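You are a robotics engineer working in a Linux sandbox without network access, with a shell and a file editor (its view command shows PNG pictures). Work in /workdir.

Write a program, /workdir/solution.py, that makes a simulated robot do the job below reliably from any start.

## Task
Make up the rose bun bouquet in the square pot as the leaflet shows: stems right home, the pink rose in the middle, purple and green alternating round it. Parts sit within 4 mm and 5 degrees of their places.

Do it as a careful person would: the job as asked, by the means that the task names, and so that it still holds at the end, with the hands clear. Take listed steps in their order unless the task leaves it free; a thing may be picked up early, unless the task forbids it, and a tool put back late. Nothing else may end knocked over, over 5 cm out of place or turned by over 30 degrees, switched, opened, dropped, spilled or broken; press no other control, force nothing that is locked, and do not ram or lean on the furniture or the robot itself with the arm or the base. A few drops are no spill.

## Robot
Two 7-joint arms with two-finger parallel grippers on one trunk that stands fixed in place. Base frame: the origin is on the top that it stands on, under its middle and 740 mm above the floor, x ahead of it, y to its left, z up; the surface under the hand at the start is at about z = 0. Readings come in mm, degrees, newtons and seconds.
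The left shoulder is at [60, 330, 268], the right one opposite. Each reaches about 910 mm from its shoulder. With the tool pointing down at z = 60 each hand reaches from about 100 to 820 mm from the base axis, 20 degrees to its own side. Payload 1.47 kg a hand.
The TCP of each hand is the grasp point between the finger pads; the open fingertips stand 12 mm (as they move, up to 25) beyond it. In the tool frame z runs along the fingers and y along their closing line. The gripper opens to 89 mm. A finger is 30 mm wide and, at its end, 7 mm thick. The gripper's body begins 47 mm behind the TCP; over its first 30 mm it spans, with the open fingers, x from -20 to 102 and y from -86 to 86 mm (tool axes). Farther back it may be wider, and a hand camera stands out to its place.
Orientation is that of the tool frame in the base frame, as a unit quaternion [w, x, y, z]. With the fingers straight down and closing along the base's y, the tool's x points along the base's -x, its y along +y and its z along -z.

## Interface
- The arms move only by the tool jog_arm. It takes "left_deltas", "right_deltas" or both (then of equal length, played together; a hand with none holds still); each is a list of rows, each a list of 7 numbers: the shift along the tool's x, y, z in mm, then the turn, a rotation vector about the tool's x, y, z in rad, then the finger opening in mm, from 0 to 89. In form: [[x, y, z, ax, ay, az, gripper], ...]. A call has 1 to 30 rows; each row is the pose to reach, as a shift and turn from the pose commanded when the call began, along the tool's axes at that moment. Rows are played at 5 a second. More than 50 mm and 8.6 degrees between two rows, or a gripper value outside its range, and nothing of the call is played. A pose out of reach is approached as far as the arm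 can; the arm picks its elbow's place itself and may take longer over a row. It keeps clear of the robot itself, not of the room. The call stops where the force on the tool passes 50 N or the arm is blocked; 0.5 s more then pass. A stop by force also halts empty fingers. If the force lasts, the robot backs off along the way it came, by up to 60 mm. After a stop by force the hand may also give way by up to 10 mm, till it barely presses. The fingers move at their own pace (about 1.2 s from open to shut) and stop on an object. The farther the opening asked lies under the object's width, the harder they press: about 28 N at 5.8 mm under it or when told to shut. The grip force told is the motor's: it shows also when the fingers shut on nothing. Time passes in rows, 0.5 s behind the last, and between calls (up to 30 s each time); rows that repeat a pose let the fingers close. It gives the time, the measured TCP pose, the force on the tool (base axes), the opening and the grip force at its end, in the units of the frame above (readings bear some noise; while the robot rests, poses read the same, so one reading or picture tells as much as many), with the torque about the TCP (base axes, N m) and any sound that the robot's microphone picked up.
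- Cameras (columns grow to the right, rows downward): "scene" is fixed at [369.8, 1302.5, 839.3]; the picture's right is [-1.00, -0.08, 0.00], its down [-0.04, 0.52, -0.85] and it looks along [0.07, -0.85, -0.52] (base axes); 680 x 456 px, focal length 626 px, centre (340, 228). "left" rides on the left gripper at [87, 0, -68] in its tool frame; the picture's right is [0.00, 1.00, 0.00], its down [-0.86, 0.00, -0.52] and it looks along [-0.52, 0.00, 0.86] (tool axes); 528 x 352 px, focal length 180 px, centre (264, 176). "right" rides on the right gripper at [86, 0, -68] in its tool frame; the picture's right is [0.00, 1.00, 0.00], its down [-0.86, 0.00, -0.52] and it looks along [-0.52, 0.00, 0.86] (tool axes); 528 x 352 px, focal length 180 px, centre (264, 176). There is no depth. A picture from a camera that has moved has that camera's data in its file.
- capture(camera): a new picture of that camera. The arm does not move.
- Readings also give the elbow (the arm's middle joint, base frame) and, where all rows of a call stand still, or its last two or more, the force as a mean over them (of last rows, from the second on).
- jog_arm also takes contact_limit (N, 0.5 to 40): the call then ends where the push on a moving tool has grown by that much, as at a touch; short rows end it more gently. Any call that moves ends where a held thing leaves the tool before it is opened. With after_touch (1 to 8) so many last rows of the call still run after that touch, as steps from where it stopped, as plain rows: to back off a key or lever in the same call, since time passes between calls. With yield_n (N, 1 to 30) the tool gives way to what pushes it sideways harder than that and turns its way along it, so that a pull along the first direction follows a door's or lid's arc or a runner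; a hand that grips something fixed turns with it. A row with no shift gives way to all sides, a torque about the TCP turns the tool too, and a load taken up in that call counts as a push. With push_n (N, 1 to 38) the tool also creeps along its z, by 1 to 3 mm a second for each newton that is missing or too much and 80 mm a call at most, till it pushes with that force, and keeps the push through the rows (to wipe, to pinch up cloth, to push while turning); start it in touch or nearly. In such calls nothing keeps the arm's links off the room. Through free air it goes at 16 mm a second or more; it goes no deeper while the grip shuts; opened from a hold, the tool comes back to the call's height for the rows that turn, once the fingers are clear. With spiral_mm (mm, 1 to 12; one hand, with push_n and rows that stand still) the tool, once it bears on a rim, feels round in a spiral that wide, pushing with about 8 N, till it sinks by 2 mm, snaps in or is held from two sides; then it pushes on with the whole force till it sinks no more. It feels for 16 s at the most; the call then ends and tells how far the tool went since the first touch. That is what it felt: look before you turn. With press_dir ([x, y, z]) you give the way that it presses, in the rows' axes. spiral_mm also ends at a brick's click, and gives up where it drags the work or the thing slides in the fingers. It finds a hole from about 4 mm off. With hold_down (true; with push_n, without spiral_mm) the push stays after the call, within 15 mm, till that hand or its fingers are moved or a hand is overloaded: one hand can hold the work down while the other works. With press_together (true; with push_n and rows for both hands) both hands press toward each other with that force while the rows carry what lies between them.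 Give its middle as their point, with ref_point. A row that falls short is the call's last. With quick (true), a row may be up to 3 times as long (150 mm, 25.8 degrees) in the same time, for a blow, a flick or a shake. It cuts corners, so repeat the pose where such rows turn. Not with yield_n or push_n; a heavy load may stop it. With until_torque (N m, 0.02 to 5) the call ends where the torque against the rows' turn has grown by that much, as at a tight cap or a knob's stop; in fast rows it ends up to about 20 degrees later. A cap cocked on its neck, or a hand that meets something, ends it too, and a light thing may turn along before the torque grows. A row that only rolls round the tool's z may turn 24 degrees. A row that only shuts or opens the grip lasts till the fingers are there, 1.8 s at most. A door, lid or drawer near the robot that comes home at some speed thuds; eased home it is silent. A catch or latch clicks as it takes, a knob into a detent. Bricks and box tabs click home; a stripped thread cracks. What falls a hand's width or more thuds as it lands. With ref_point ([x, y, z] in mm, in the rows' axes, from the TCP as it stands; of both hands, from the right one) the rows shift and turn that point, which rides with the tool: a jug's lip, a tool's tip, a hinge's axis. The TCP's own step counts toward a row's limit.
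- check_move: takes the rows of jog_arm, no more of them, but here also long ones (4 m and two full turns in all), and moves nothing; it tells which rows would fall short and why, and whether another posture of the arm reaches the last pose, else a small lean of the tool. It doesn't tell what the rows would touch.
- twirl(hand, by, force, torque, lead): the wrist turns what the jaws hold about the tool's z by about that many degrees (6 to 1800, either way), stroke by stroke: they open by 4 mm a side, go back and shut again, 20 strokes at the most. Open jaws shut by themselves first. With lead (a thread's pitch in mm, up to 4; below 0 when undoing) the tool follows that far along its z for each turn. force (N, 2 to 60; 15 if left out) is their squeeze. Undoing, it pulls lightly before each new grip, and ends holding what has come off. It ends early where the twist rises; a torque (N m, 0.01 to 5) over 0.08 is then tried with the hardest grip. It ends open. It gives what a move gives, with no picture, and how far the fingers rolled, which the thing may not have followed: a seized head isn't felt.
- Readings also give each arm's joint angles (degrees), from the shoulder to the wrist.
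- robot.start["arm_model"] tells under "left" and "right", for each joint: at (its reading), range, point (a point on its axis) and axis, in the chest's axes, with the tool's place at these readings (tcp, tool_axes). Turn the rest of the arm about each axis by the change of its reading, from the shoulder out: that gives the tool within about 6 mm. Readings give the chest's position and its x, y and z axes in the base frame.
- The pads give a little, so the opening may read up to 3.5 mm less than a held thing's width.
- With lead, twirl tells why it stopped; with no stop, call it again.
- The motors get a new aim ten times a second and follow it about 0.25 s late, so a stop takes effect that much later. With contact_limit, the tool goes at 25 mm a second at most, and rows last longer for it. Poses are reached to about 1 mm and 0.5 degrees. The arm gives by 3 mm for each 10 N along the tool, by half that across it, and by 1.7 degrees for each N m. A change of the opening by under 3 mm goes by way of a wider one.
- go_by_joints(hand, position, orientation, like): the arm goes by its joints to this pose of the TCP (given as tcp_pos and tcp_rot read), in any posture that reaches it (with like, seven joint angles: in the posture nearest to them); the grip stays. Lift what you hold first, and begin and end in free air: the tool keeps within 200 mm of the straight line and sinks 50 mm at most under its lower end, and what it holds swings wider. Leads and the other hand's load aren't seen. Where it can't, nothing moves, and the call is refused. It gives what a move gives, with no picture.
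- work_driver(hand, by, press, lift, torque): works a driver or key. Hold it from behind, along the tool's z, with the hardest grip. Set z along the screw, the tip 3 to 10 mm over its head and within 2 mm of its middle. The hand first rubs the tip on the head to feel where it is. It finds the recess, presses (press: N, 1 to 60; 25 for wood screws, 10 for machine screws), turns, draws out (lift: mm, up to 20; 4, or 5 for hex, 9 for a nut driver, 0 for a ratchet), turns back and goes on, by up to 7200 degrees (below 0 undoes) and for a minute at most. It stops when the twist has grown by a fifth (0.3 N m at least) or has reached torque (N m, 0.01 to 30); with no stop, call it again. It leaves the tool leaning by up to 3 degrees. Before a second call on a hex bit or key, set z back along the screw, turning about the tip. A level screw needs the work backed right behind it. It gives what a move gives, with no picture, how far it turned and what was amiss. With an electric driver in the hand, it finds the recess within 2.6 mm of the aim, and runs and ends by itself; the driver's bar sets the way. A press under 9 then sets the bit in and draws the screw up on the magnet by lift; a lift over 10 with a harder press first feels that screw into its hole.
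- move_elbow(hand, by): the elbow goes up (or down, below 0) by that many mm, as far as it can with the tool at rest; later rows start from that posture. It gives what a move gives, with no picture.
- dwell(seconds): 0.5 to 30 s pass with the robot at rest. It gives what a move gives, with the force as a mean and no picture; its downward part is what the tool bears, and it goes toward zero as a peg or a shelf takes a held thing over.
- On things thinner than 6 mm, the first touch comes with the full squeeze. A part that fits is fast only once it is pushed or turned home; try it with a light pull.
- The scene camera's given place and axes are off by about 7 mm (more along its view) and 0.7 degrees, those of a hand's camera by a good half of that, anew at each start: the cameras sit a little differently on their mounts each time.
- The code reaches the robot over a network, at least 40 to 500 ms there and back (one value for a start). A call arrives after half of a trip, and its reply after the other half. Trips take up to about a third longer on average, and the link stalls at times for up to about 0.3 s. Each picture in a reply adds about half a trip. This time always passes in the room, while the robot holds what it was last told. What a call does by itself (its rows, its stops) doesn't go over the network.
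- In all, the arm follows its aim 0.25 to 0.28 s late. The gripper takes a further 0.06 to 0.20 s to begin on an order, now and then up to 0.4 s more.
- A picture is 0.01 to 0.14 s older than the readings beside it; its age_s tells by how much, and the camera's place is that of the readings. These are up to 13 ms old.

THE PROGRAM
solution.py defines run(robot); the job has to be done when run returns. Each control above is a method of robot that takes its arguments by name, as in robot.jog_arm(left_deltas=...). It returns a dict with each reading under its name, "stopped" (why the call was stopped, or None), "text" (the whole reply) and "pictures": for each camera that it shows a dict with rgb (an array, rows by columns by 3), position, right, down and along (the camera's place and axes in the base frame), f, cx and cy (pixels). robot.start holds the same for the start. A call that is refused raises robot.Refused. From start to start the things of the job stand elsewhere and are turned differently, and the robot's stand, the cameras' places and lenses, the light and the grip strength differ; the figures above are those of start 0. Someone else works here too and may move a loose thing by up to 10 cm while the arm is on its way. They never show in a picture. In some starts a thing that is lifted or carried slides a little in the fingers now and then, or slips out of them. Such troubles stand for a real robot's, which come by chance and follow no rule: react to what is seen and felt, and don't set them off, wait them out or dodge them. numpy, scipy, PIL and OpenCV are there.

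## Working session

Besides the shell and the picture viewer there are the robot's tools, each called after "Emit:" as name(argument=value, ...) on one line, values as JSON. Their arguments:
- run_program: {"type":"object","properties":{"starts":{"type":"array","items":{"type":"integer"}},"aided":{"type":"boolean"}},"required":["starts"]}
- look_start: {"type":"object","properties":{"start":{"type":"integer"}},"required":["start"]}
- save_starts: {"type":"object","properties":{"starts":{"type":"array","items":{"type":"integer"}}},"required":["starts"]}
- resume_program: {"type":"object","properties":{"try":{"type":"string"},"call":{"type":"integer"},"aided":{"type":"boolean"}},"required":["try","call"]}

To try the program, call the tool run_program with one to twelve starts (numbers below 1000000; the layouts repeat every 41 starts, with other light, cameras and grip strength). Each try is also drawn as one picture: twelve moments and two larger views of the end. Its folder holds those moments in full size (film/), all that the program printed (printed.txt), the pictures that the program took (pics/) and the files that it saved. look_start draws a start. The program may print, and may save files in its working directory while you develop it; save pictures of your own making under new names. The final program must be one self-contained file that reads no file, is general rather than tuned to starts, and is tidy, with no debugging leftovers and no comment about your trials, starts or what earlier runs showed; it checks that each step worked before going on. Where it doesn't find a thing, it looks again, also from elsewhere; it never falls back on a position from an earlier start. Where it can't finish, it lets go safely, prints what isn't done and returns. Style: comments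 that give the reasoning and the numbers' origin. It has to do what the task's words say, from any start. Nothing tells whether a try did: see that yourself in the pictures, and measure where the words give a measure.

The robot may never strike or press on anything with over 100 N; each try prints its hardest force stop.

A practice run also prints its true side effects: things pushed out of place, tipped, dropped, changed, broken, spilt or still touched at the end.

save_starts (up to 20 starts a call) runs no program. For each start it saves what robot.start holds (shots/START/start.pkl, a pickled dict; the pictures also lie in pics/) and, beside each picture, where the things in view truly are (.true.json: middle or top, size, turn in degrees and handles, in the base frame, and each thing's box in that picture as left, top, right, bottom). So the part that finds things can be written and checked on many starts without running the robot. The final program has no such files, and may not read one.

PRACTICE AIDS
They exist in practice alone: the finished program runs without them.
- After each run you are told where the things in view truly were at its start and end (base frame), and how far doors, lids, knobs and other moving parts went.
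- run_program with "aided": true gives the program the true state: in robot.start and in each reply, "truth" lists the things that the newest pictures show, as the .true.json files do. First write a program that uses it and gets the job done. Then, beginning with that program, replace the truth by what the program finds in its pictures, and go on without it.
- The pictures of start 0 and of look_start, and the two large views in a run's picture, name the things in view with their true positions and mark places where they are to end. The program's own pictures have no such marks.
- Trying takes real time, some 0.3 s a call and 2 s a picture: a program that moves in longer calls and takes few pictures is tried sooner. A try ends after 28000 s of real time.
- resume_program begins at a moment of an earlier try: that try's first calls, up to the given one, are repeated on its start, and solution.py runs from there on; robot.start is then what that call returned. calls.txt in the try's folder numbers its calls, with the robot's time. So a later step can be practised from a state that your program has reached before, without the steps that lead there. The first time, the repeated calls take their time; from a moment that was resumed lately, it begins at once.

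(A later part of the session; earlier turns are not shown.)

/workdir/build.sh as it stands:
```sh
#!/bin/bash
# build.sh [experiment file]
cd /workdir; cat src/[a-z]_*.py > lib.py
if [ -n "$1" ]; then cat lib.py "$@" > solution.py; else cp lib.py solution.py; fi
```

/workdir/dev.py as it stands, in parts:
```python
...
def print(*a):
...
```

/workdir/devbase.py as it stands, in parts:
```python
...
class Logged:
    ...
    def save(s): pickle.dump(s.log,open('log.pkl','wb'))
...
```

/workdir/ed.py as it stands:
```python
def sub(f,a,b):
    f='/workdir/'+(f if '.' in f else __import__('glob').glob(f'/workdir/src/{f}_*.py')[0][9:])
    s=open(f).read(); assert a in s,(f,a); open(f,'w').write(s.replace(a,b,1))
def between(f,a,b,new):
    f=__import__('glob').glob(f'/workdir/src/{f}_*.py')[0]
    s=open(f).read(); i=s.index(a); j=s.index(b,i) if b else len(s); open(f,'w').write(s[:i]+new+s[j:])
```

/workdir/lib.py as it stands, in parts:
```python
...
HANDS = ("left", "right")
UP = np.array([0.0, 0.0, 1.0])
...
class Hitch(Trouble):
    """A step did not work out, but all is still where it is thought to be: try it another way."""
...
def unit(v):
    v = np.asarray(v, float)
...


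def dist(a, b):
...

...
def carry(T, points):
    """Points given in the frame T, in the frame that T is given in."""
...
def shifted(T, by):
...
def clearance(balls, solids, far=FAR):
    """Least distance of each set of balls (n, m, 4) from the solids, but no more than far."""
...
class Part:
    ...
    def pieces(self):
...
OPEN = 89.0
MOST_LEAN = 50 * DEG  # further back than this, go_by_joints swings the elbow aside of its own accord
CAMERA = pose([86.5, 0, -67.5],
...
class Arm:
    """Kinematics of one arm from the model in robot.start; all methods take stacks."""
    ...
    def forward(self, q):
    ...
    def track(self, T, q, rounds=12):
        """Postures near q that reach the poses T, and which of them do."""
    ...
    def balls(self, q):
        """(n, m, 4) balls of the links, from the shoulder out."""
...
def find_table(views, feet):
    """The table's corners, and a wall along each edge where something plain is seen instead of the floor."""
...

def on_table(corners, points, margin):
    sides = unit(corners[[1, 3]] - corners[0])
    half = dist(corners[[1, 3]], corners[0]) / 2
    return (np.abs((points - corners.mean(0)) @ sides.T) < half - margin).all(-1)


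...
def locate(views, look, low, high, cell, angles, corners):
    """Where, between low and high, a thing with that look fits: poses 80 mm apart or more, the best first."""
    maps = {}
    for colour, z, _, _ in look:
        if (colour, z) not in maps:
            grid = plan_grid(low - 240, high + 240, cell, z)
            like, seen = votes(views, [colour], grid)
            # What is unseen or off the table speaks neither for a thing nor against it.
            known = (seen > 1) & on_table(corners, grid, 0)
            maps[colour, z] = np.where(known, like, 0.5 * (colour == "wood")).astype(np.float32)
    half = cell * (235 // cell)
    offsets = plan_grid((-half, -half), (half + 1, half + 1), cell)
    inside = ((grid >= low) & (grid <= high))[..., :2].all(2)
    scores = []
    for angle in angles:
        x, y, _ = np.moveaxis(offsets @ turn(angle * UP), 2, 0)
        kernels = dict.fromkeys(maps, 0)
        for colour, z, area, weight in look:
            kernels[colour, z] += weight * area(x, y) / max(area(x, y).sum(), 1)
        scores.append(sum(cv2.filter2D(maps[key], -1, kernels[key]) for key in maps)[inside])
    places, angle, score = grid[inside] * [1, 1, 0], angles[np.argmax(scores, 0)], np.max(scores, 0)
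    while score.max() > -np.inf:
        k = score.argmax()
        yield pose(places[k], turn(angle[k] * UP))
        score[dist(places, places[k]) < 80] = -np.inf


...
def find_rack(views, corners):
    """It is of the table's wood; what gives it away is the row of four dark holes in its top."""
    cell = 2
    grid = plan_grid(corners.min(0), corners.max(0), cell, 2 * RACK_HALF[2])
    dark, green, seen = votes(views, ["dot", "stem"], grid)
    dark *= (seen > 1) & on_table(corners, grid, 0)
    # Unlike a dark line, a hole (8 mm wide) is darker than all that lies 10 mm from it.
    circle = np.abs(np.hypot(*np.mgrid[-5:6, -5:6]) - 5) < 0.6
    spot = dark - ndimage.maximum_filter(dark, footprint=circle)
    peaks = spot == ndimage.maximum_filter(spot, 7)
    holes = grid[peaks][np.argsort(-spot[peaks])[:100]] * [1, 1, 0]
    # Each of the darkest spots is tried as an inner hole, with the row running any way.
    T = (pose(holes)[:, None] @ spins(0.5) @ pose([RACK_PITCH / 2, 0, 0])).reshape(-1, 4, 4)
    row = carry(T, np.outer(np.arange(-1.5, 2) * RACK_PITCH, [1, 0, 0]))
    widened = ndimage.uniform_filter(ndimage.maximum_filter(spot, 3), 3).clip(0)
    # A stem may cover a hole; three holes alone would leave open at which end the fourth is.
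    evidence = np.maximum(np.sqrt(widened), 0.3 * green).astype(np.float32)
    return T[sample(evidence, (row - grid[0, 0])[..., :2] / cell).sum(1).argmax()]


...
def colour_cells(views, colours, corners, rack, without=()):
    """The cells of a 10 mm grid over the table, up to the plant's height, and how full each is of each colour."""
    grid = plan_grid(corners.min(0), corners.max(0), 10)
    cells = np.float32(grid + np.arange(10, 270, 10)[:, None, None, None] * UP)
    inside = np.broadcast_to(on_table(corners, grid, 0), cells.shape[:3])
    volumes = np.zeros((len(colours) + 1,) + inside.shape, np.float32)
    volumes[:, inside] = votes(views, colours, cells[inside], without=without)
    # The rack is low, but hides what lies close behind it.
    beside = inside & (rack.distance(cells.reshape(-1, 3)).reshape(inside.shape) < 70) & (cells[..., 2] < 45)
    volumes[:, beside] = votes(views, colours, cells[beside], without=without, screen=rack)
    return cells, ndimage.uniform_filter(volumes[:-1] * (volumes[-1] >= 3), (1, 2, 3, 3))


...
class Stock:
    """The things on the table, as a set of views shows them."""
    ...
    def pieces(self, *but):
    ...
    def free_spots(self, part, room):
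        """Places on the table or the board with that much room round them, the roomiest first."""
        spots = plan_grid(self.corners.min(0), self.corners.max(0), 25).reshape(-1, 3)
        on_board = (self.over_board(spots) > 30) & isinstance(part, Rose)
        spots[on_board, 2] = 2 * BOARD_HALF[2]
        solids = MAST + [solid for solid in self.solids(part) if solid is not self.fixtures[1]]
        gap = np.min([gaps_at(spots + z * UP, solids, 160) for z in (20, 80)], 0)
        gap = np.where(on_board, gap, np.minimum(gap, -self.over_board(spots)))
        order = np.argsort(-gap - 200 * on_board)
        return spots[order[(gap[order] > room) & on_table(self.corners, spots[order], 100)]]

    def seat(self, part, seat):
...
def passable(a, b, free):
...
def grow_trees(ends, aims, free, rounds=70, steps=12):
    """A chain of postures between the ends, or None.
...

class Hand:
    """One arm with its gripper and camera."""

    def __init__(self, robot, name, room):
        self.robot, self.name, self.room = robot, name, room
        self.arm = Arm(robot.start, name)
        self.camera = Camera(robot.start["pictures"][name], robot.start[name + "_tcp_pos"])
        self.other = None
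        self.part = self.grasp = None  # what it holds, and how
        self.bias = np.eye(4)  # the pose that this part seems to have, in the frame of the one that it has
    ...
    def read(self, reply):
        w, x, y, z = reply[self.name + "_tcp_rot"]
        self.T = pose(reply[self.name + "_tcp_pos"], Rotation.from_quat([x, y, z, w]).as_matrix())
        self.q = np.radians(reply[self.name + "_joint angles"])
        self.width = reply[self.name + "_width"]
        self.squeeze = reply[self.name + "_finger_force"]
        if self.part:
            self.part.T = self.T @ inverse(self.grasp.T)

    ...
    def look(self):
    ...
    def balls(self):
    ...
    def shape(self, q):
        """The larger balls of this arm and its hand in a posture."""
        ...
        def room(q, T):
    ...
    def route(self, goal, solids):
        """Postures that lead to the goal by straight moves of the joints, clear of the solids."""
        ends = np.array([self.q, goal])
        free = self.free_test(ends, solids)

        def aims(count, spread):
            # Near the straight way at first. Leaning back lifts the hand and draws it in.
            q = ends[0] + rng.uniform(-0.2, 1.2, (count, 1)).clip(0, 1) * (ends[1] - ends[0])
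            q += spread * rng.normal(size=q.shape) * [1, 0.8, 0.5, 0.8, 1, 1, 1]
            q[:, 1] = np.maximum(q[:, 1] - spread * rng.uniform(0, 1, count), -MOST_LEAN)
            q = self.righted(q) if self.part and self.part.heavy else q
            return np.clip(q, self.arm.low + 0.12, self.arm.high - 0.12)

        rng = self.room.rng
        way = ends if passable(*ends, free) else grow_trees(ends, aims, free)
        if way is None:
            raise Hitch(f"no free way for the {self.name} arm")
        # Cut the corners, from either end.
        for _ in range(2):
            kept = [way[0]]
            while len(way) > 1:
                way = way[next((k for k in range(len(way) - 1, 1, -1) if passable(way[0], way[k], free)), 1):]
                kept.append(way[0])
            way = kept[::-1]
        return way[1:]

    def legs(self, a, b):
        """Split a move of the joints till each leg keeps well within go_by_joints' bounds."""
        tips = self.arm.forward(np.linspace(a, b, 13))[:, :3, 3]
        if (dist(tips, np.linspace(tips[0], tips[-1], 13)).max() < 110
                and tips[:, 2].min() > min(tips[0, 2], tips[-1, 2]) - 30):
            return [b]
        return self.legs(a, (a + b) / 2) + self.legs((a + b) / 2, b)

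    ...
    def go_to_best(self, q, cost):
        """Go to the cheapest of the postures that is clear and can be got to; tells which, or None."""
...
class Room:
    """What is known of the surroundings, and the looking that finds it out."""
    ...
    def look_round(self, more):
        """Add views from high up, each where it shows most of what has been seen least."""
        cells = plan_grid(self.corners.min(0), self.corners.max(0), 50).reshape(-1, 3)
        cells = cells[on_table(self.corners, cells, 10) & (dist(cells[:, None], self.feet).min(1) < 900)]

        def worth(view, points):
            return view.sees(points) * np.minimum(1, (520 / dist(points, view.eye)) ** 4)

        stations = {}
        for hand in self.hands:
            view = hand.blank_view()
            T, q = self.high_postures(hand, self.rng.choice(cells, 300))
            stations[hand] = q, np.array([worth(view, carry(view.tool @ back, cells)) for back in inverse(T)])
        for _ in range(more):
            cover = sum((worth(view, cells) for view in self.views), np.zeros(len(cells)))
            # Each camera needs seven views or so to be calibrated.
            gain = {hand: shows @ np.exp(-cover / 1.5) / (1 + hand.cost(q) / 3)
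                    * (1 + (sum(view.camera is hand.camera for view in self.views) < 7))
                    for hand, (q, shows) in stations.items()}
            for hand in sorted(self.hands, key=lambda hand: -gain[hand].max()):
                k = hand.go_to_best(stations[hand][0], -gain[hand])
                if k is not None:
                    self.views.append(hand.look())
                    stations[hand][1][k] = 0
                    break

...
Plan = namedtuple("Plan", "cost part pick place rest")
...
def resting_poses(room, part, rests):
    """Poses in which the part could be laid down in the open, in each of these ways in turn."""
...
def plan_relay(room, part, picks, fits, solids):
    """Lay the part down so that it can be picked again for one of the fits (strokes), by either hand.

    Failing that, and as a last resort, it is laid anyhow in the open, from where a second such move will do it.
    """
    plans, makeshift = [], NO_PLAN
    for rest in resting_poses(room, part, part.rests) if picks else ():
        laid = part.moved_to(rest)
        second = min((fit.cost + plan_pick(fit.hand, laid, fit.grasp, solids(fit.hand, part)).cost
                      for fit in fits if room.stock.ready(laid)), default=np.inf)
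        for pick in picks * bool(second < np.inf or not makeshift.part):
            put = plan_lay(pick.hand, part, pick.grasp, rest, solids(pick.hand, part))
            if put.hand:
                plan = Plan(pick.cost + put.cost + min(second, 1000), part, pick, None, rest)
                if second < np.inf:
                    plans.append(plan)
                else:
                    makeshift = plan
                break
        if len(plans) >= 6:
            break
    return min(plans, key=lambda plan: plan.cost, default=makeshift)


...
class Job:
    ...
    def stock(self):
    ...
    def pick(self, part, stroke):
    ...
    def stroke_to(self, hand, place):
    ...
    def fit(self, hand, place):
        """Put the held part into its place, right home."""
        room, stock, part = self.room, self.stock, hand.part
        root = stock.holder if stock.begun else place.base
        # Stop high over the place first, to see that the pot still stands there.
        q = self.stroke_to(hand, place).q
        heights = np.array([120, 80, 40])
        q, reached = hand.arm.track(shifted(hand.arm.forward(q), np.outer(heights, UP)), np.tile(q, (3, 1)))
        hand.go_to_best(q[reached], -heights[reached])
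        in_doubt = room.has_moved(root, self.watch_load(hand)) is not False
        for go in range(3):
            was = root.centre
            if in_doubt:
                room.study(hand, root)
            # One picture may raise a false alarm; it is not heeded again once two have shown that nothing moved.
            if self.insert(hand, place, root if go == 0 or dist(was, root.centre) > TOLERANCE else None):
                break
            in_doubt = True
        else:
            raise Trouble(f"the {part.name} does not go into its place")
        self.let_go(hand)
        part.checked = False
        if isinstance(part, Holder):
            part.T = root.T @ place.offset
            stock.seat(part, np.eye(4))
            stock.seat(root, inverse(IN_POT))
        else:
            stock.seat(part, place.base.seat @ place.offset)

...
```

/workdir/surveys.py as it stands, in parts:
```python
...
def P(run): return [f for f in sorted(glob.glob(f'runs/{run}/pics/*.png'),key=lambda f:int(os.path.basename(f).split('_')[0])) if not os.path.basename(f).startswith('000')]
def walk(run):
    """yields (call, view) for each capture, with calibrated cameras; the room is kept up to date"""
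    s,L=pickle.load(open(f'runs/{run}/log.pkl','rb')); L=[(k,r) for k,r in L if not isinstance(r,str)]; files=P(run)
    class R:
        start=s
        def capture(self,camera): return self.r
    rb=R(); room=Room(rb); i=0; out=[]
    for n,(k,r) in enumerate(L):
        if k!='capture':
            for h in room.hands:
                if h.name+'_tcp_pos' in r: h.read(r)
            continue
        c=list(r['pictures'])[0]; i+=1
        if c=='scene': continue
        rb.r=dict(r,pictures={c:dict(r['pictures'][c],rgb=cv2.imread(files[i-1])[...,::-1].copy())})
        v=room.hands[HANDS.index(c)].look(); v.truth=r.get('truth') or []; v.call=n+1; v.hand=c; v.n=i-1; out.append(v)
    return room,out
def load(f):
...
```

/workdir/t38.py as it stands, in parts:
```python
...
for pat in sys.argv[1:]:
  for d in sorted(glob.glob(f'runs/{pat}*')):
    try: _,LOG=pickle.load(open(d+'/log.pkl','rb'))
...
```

```bash
cd /workdir && cat > t40.py <<'E'
# carry paths: height and nearness to the table's edge
from surveys import *
def corners_of(run):
    f=f'v/corners_{run}.npy'
    if os.path.exists(f): return np.load(f)
    s,L=pickle.load(open(f'runs/{run}/log.pkl','rb')); L=[(k,r) for k,r in L if not isinstance(r,str)][:40]; files=P(run)
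    class R:
        start=s
        def capture(self,camera): return self.r
    rb=R(); room=Room(rb); i=0; V=[]
    for k,r in L:
        if k!='capture':
            for h in room.hands: h.read(r)
            continue
        c=list(r['pictures'])[0]; i+=1
        rb.r=dict(r,pictures={c:dict(r['pictures'][c],rgb=cv2.imread(files[i-1])[...,::-1].copy())}); V.append(room.hands[HANDS.index(c)].look())
    c=find_table(V,room.feet)[0]; np.save(f,c); return c
def edge(corners,p):
    sides=unit(corners[[1,3]]-corners[0]); half=dist(corners[[1,3]],corners[0])/2
    return (half-np.abs((p-corners.mean(0))@sides.T)).min(-1)
out=[]; arms=None
for pat in sys.argv[1:]:
  for d in sorted(glob.glob(f'runs/{pat}*')):
    s,LOG=pickle.load(open(d+'/log.pkl','rb')); C=corners_of(d[5:]); arms=arms or {h:Arm(s,h) for h in HANDS}
    LOG=[l for l in LOG if not isinstance(l[1],str)]; cur=None; prev=None
    for i,(k,r) in enumerate(LOG):
        if k=='capture': continue
        h=next((h for h in HANDS if r[h+'_finger_force']>5),None)
        if h:
            cur=cur or [d[5:],i,[],0]
            if k=='go_by_joints':
                cur[2].append(arms[h].forward(np.radians(np.linspace(prev[h+'_joint angles'],r[h+'_joint angles'],20)))[:,:3,3]); cur[3]+=r['time']-prev['time']
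        elif cur:
            if cur[2]:
                Pp=np.vstack(cur[2]); e=edge(C,Pp); ds=np.r_[0,np.linalg.norm(np.diff(Pp,axis=0),axis=1)]
                out.append((cur[0],cur[1],Pp[:,2].max(),ds.sum(),dist(Pp[0],Pp[-1]),e.min(),min(e[0],e[-1]),ds[e<Pp[:,2]*0.6].sum(),len(cur[2]),Pp[-1,2]))
            cur=None
        prev=r
A=np.array([o[2:] for o in out]); np.set_printoptions(suppress=True,precision=0)
print('top length direct minedge endedge risky legs endz')
for n,m in (('fit',A[:,7]>200),('lay',A[:,7]<=200)):
    print(n,m.sum(),'mean',A[m].mean(0)); print(np.percentile(A[m],[3,10,50,75,90,97],axis=0))
for o in sorted(out,key=lambda o:-o[7])[:14]: print(o[:2],np.array(o[2:]))
print(C)
E
python t40.py 026 027
```

```text
top length direct minedge endedge risky legs endz
fit 196 mean [392. 659. 343. 288. 304.  12.   3. 274.]
[[ 345.  373.  151.  129.  157.    0.    2.  261.]
 [ 381.  411.  196.  178.  189.    0.    2.  261.]
 [ 388.  579.  339.  303.  315.    0.    2.  268.]
 [ 392.  747.  404.  343.  364.    0.    3.  272.]
 [ 430. 1060.  482.  375.  397.    0.    7.  303.]
 [ 445. 1351.  592.  396.  424.   46.    8.  312.]]
lay 53 mean [189. 496. 389. 236. 240.  15.   2. 137.]
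[[ 130.   92.   88.  115.  125.    0.    1.  124.]
 [ 134.  140.  120.  130.  138.    0.    1.  126.]
 [ 159.  482.  406.  224.  224.    0.    2.  135.]
 [ 200.  696.  542.  305.  309.    0.    3.  141.]
 [ 327.  871.  673.  374.  374.    0.    3.  156.]
 [ 360. 1070.  747.  387.  387.  117.    5.  165.]]
('027_start140', 277) [ 450. 1349.  397.  126.  358.  558.    8.  265.]
('026_start99', 283) [ 444. 1361.  398.  123.  368.  549.    9.  267.]
('026_start48', 167) [445. 989. 297. 136. 221. 535.   3. 130.]
('027_start99', 277) [ 451. 1358.  395.  142.  368.  526.    8.  267.]
('026_start50', 298) [ 529. 1088.  468.  111.  328.  477.    7.  262.]
('027_start85', 205) [361. 768. 449. 155. 157. 132.   2. 135.]
('026_start85', 260) [382. 651. 404. 203. 204. 113.   3. 262.]
('026_start85', 207) [260. 856. 308. 107. 158. 105.   5. 133.]
('026_start85', 104) [390. 565. 348. 199. 199. 104.   2. 270.]
('026_start44', 122) [391. 747. 372. 222. 223.  36.   4. 271.]
('027_start126', 112) [390. 543. 325. 224. 224.  25.   3. 271.]
('027_start99', 221) [ 211. 1317. 1012.  122.  123.   22.    5.  124.]
('027_start45', 205) [131. 696. 671.  72.  72.  20.   2. 131.]
('026_start44', 345) [382. 560. 340. 226. 226.  17.   2. 262.]
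[[-188. -392.    0.]
 [ 708. -392.    0.]
 [ 708. 1104.    0.]
 [-188. 1104.    0.]]
```

```bash
cd /workdir && for x in "027_start140 277 300" "026_start48 167 185" "026_start50 298 315"; do set -- $x; python - $1 $2 $3 <<'E'
import pickle,sys,numpy as np
run,a,b=sys.argv[1],int(sys.argv[2]),int(sys.argv[3])
_,L=pickle.load(open(f'runs/{run}/log.pkl','rb')); L=[l for l in L if not isinstance(l[1],str)]
print(run)
for i in range(a,b):
    k,r=L[i]
    if k=='capture': continue
    h=next((h for h in ('left','right') if r[h+'_finger_force']>5),None)
    if h: print(i+1,k,h,r[h+'_tcp_pos'],np.round(r[h+'_joint angles']).astype(int),r['time'])
E
done; cat v/t26_*.txt
```

```text
027_start140
278 jog_arm left [235.8, 4.3, 47.4] [ 60  18   6 126  -9  62  -8] 549.5
280 jog_arm left [237.7, 4.7, 136.8] [ 58   8   7 121  -7  76 -11] 552.3
282 go_by_joints left [379.3, -119.7, 279.6] [ 47  -4   2 124  37  35  30] 555.2
283 go_by_joints left [501.0, -48.3, 383.4] [ 42 -10   0 125  58  14  51] 557.1
284 go_by_joints left [570.2, 111.7, 444.1] [ 34 -16   0 127  81  -7  71] 559.1
285 go_by_joints left [572.0, 203.3, 450.1] [ 31 -18  -1 128  90 -17  84] 561.6
286 go_by_joints left [548.5, 289.3, 442.4] [ 28 -22  -2 128 102 -28  92] 562.9
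287 go_by_joints left [445.2, 406.8, 397.1] [ 22 -28  -4 129 126 -48 112] 564.6
288 go_by_joints left [179.1, 372.4, 347.1] [  7 -40  -7 132 171 -89 151] 567.4
290 go_by_joints left [178.2, 375.4, 264.5] [  9 -40 -13 145 170 -77 160] 569.3
291 jog_arm left [196.8, 367.8, 217.3] [  9 -34 -12 149 171 -67 161] 572.3
293 jog_arm left [199.9, 366.6, 210.7] [ 10 -32 -13 150 171 -66 161] 573.8
294 jog_arm left [205.1, 363.8, 194.7] [ 10 -30 -12 151 171 -62 161] 576.1
026_start48
168 jog_arm left [479.2, 743.3, 35.7] [-51  33  11 109 -46  34 -86] 334.0
169 jog_arm left [478.6, 742.8, 126.1] [-53  23  15 109 -37  43 -96] 336.4
171 go_by_joints left [563.8, 690.3, 324.1] [ -58   10   25  100   -7   46 -111] 338.9
172 go_by_joints left [345.1, 934.5, 444.6] [-65   7   5  95 -37  35 -97] 341.3
173 go_by_joints left [184.3, 781.1, 130.4] [-76  19  -8 109  22  72  36] 346.3
175 jog_arm left [190.0, 775.2, 35.1] [-76  27  -6 114  25  58  32] 353.0
026_start50
299 jog_arm left [677.0, 452.5, 45.1] [-12  43   1  86  -1  51 -61] 675.8
301 jog_arm left [677.1, 451.9, 135.3] [-12  36   2  82  -1  62 -61] 678.3
303 go_by_joints left [774.6, 258.5, 356.3] [  2  19   1  92  38  27 -67] 681.0
304 go_by_joints left [757.8, 229.3, 460.9] [ 10  10   0  97  59  10 -72] 682.4
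305 go_by_joints left [708.4, 235.0, 520.2] [ 12   2   6 102  79  -7 -75] 684.4
306 go_by_joints left [634.6, 251.8, 525.8] [ 15  -7   8 107  99 -24 -78] 685.9
307 go_by_joints left [539.9, 261.5, 483.9] [ 32 -15   0 111 119 -42 -82] 687.1
308 go_by_joints left [281.3, 237.6, 381.9] [ 53 -32  -6 121 159 -76 -89] 688.8
310 go_by_joints left [281.1, 237.1, 261.5] [  69  -36  -15  144  148  -62 -139] 690.9
311 jog_arm left [302.0, 239.0, 212.9] [  68  -32  -19  149  145  -52 -138] 693.8
313 jog_arm left [303.2, 238.4, 207.3] [  67  -31  -19  149  144  -51 -137] 694.9
314 jog_arm left [311.4, 238.1, 189.1] [  67  -28  -20  150  143  -47 -136] 697.5
```

```bash
cd /workdir && cat > e_.py <<'E'
from ed import *
sub('h','''class Hand:
    """One arm with''','''def cut_corners(way, free):
    """The way without the postures that can be left out, going from either end."""
    for _ in range(2):
        kept = [way[0]]
        while len(way) > 1:
            way = way[next((k for k in range(len(way) - 1, 1, -1) if passable(way[0], way[k], free)), 1):]
            kept.append(way[0])
        way = kept[::-1]
    return way


class Hand:
    """One arm with''')
between('h','''        rng = self.room.rng
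        way = ends''','    def legs(self','''        def hazard(way):
            # A load is best carried low, not far, and well within the table's edge.
            tips = self.arm.forward(np.vstack([np.linspace(a, b, 12) for a, b in zip(way, way[1:])]))[:, :3, 3]
            height = tips[1:, 2] + 3 * np.maximum(tips[1:, 2] / 2 - within_table(self.room.corners, tips[1:]), 0)
            return dist(tips[1:], tips[:-1]) @ height ** 2

        if passable(*ends, free):
            return [goal]
        rng, ways = self.room.rng, []
        while len(ways) < (5 if self.part else 1) and (way := grow_trees(ends, aims, free)):
            ways.append(cut_corners(way, free))
        if not ways:
            raise Hitch(f"no free way for the {self.name} arm")
        return (min(ways, key=hazard) if self.part else ways[0])[1:]

''')
between('f','def on_table(','# -----','''def within_table(corners, points):
    """How far within the table's edge the points lie, seen from above."""
    sides = unit(corners[[1, 3]] - corners[0])
    half = dist(corners[[1, 3]], corners[0]) / 2
    return (half - np.abs((points - corners.mean(0)) @ sides.T)).min(-1)


''')
sub('f','known = (seen > 1) & on_table(corners, grid, 0)','known = (seen > 1) & (within_table(corners, grid) > 0)')
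sub('f','dark *= (seen > 1) & on_table(corners, grid, 0)','dark *= (seen > 1) & (within_table(corners, grid) > 0)')
sub('f','np.broadcast_to(on_table(corners, grid, 0), cells.shape[:3])','np.broadcast_to(within_table(corners, grid) > 0, cells.shape[:3])')
sub('j','cells[on_table(self.corners, cells, 10) &','cells[(within_table(self.corners, cells) > 10) &')
sub('g','''"""Places on the table or the board with that much room round them, the roomiest first."""''',
 '''"""Places on the table or the board with that much room round them.

        First come those that are roomy, near the part, and far from the table's edge.
        """''')
sub('g','''        order = np.argsort(-gap - 200 * on_board)
        return spots[order[(gap[order] > room) & on_table(self.corners, spots[order], 100)]]
''','''        inside = within_table(self.corners, spots)
        order = np.argsort(dist(spots, part.centre) / 5 - gap - 200 * on_board - np.minimum(inside, 250) / 2)
        return spots[order[((gap > room) & (inside > 100))[order]]]
''')
sub('k','''                plan = Plan(pick.cost + put.cost + min(second, 1000), part, pick, None, rest)
''','''                cost = pick.cost + put.cost + min(second, 1000) + dist(part.centre, laid.centre) / 400
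                plan = Plan(cost, part, pick, None, rest)
''')
sub('m','''        # Stop high over the place first, to see that the pot still stands there.
        q = self.stroke_to(hand, place).q
        heights = np.array([120, 80, 40])
        q, reached = hand.arm.track(shifted(hand.arm.forward(q), np.outer(heights, UP)), np.tile(q, (3, 1)))
        hand.go_to_best(q[reached], -heights[reached])
''','''        # Stop over the place first, to see that the pot still stands there; should it have been moved,
        # the load is still 30 mm over the bouquet's top.
        q = self.stroke_to(hand, place).q
        T = hand.arm.forward(q)
        top = max(carry(other.T, other.balls[:, :3])[:, 2].max() + 10
                  for other in stock.parts if other is root or other.seat is not None)
        least = max(top + 30 - carry(T[0], hand.balls()[:, :3])[:, 2].min(), 0)
        heights = least + np.array([0, 25, 50, -least / 2])
        q, reached = hand.arm.track(shifted(T, np.outer(heights, UP)), np.tile(q, (4, 1)))
        hand.go_to_best(q[reached], np.flatnonzero(reached))
''')
E
python e_.py; grep -n on_table src/*; python --version; cat v/t26_*.txt; pgrep -f t26
```

```text
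Python 3.13.15
14525
14527
```

```bash
cd /workdir && grep -H -E 'not where it was|has shifted' runs/0[12][0-9]*/printed.txt | sed 's/runs.//; s/.printed.txt//; s/Setback: the//' | awk '{print}' | cut -c1-80 | column -c 200; cat t37.py
```

```text
# when did a thing move
import pickle,sys,numpy as np
_,LOG=pickle.load(open(f'runs/{sys.argv[1]}/log.pkl','rb')); LOG=[l for l in LOG if not isinstance(l[1],str)]
prev=None; last=0
for i,(k,r) in enumerate(LOG):
    if k!='capture': continue
    for t in r.get('truth') or []:
        if sys.argv[2] in t['name']:
            c=(t['centre'],t['yaw'])
            if c!=prev: print(last,'->',i+1,c)
            prev=c; last=i+1bash: column: command not found
```

```bash
cd /workdir && for d in runs/01[5-9]* runs/02[0-9]*; do grep -E '^\[[0-9]+\] (fit|insert|pick|lay_down|inspect|plan_transfer|PRINT|survey|slide_pot)' $d/trace.txt | awk -v d=${d#runs/} '/PRINT.*(not where it was|has shifted)/{print d, $0, "| after", last} !/PRINT/{last=$1" "$2" "$3" "$4}' ; done | sed 's/PRINT Setback: the//' | cut -c1-120; cat v/t26_*.txt
```

```text
017_start10 [268]  green rose has shifted. | after [260] pick  
017_start10 [279]  green rose is not where it was. | after [268] plan_transfer -> green
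017_start7 [199]  stem has shifted. | after [193] pick  
017_start7 [204]  stem is not where it was. | after [199] plan_transfer -> stem
017_start8 [191]  stem has shifted. | after [185] pick  
017_start8 [196]  stem is not where it was. | after [191] plan_transfer -> stem
018_start17 [183]  pot is not where it was. | after [175] plan_transfer -> holder
018_start17 [227]  pot is not where it was. | after [222] plan_transfer -> holder
018_start17 [443]  pot is not where it was. | after [437] plan_transfer -> holder
018_start17 [485]  pot is not where it was. | after [478] plan_transfer -> holder
018_start17 [622]  pot is not where it was. | after [616] plan_transfer -> holder
018_start17 [667]  pot is not where it was. | after [660] plan_transfer -> holder
019_start17 [406]  stem is not where it was. | after [398] plan_transfer -> stem
019_start17 [1412]  stem has shifted. | after [1405] pick  
019_start19 [126]  stem has shifted. | after [121] pick  
019_start19 [132]  stem is not where it was. | after [126] plan_transfer -> stem
019_start4 [79]  holder is not where it was. | after [69] plan_transfer -> holder
022_start63 [340]  purple rose has shifted. | after [335] pick  
023_start42 [59]  pot is not where it was. | after [53] plan_transfer -> holder
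023_start43 [236]  stem has shifted. | after [229] pick  
023_start43 [253]  stem has shifted. | after [246] pick  
023_start43 [271]  stem has shifted. | after [262] pick  
023_start48 [58]  pot is not where it was. | after [48] plan_transfer -> holder
023_start68 [177]  stem has shifted. | after [170] pick  
024_start52 [145]  stem is not where it was. | after [140] plan_transfer -> stem
025_start44 [69]  pot has shifted. | after [57] slide_pot  
025_start44 [91]  pot is not where it was. | after [82] plan_transfer -> holder
025_start84 [133]  stem is not where it was. | after [124] plan_transfer -> stem
025_start93 [395]  pink rose has shifted. | after [390] pick  
025_start93 [407]  pink rose is not where it was. | after [395] plan_transfer -> pink
026_start44 [69]  pot has shifted. | after [57] slide_pot  
026_start58 [53]  pot is not where it was. | after [47] slide_pot  
026_start89 [55]  holder is not where it was. | after [42] plan_transfer -> holder
027_start140 [615]  pink rose is not where it was. | after [606] plan_transfer -> pink
027_start43 [206]  stem has shifted. | after [198] pick  
027_start43 [222]  stem has shifted. | after [215] pick  
027_start43 [242]  stem has shifted. | after [234] pick  
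027_start43 [315]  stem has shifted. | after [306] pick  
027_start47 [82]  stem is not where it was. | after [76] plan_transfer -> stem
v/sv/015_start0_764.pkl [] ['pink rose e9 0.88']
v/sv/015_start0_862.pkl [] ['pink rose e9 0.94']grep: runs/017_start11/trace.txt: No such file or directory
grep: runs/017_start9/trace.txt: No such file or directory
```

```bash
cd /workdir && cat > e_.py <<'E'
from ed import *
between('m','''        T = hand.arm.forward(q)
        top =''','''        heights = least''','''        T, balls = hand.arm.forward(q), hand.balls()
        top = max(np.vstack(other.pieces())[:, 2].max()
                  for other in stock.parts if other is root or other.seat is not None)
        least = max(top + 30 - (carry(T[0], balls[:, :3])[:, 2] - balls[:, 3]).min(), 0)
''')
E
python e_.py; while pgrep -f t26.py >/dev/null; do sleep 10; done; cat v/t26_*.txt; ./build.sh dev.py; python -m pyflakes lib.py 2>/dev/null; awk 'length>120' lib.py
```

```text
v/sv/015_start0_764.pkl [] ['pink rose e9 0.88']
v/sv/019_start25_519.pkl [] ['purple rose e11 0.97']
v/sv/019_start25_815.pkl [] ['purple rose e8 0.80']
v/sv/019_start25_982.pkl [] ['purple rose e8 0.81']
v/sv/015_start0_862.pkl [] ['pink rose e9 0.94']
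v/sv/019_start25_471.pkl [] ['purple rose e9 0.97']
v/sv/019_start25_687.pkl [] ['purple rose e9 0.69']
v/sv/019_start25_901.pkl [] ['purple rose e9 0.70']
```

```bash
cd /workdir; ./build.sh dev.py; python -c "import ast;ast.parse(open('solution.py').read())"; awk 'length>120' lib.py; grep -n -A16 'Stop over the place first' src/m_job.py; cat > t41.py <<'E'
from sv import *
import time
job=load('027_start46_266'); room=job.room
st=Stock(room.views,room.corners,room.feet); h=room.hands[0]
q=np.tile(h.q,(12,1)); q[:,0]=np.radians(np.linspace(90,30,12))
print(clearance(h.arm.balls(q)[:,:5],st.fixtures[3:]))
job=load('027_start126_176'); room=job.room
for h in room.hands:
    if h.part:
        print(h.T[:3,3]); print(np.array([T[:3,3] for T in islice(resting_poses(room,h.part,h.part.rests),12)]))
E
python t41.py
```

```text
177:        # Stop over the place first, to see that the pot still stands there; should it have been moved,
178-        # the load is still 30 mm over the bouquet's top.
179-        q = self.stroke_to(hand, place).q
180-        T, balls = hand.arm.forward(q), hand.balls()
181-        top = max(np.vstack(other.pieces())[:, 2].max()
182-                  for other in stock.parts if other is root or other.seat is not None)
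183-        least = max(top + 30 - (carry(T[0], balls[:, :3])[:, 2] - balls[:, 3]).min(), 0)
184-        heights = least + np.array([0, 25, 50, -least / 2])
185-        q, reached = hand.arm.track(shifted(T, np.outer(heights, UP)), np.tile(q, (4, 1)))
186-        hand.go_to_best(q[reached], np.flatnonzero(reached))
187-        in_doubt = room.has_moved(root, self.watch_load(hand)) is not False
188-        for go in range(3):
189-            was = root.centre
190-            if in_doubt:
191-                room.study(hand, root)
192-            # One picture may raise a false alarm; it is not heeded again once two have shown that nothing moved.
193-            if self.insert(hand, place, root if go == 0 or dist(was, root.centre) > TOLERANCE else None):
[34.2 33.5 34.  35.7 38.4 40.  40.  40.  40.  40.  40.  40. ]
[648.7 360.1 126.4]
[[ 635.   402.4    2.8]
 [ 559.8  351.9    2.8]
 [ 264.9  650.2    2.8]
 [ 656.8  399.5    2.8]
 [ 464.3 -380.1    2.8]
 [ 679.8  326.3    2.8]
 [ 638.6  366.7    2.8]
 [ 595.9  360.7    2.8]
 [ 101.1  681.6    2.8]
 [ 401.7  840.6    2.8]
 [ 237.4  827.8    2.8]
 [ 584.5  374.1    2.8]]
```

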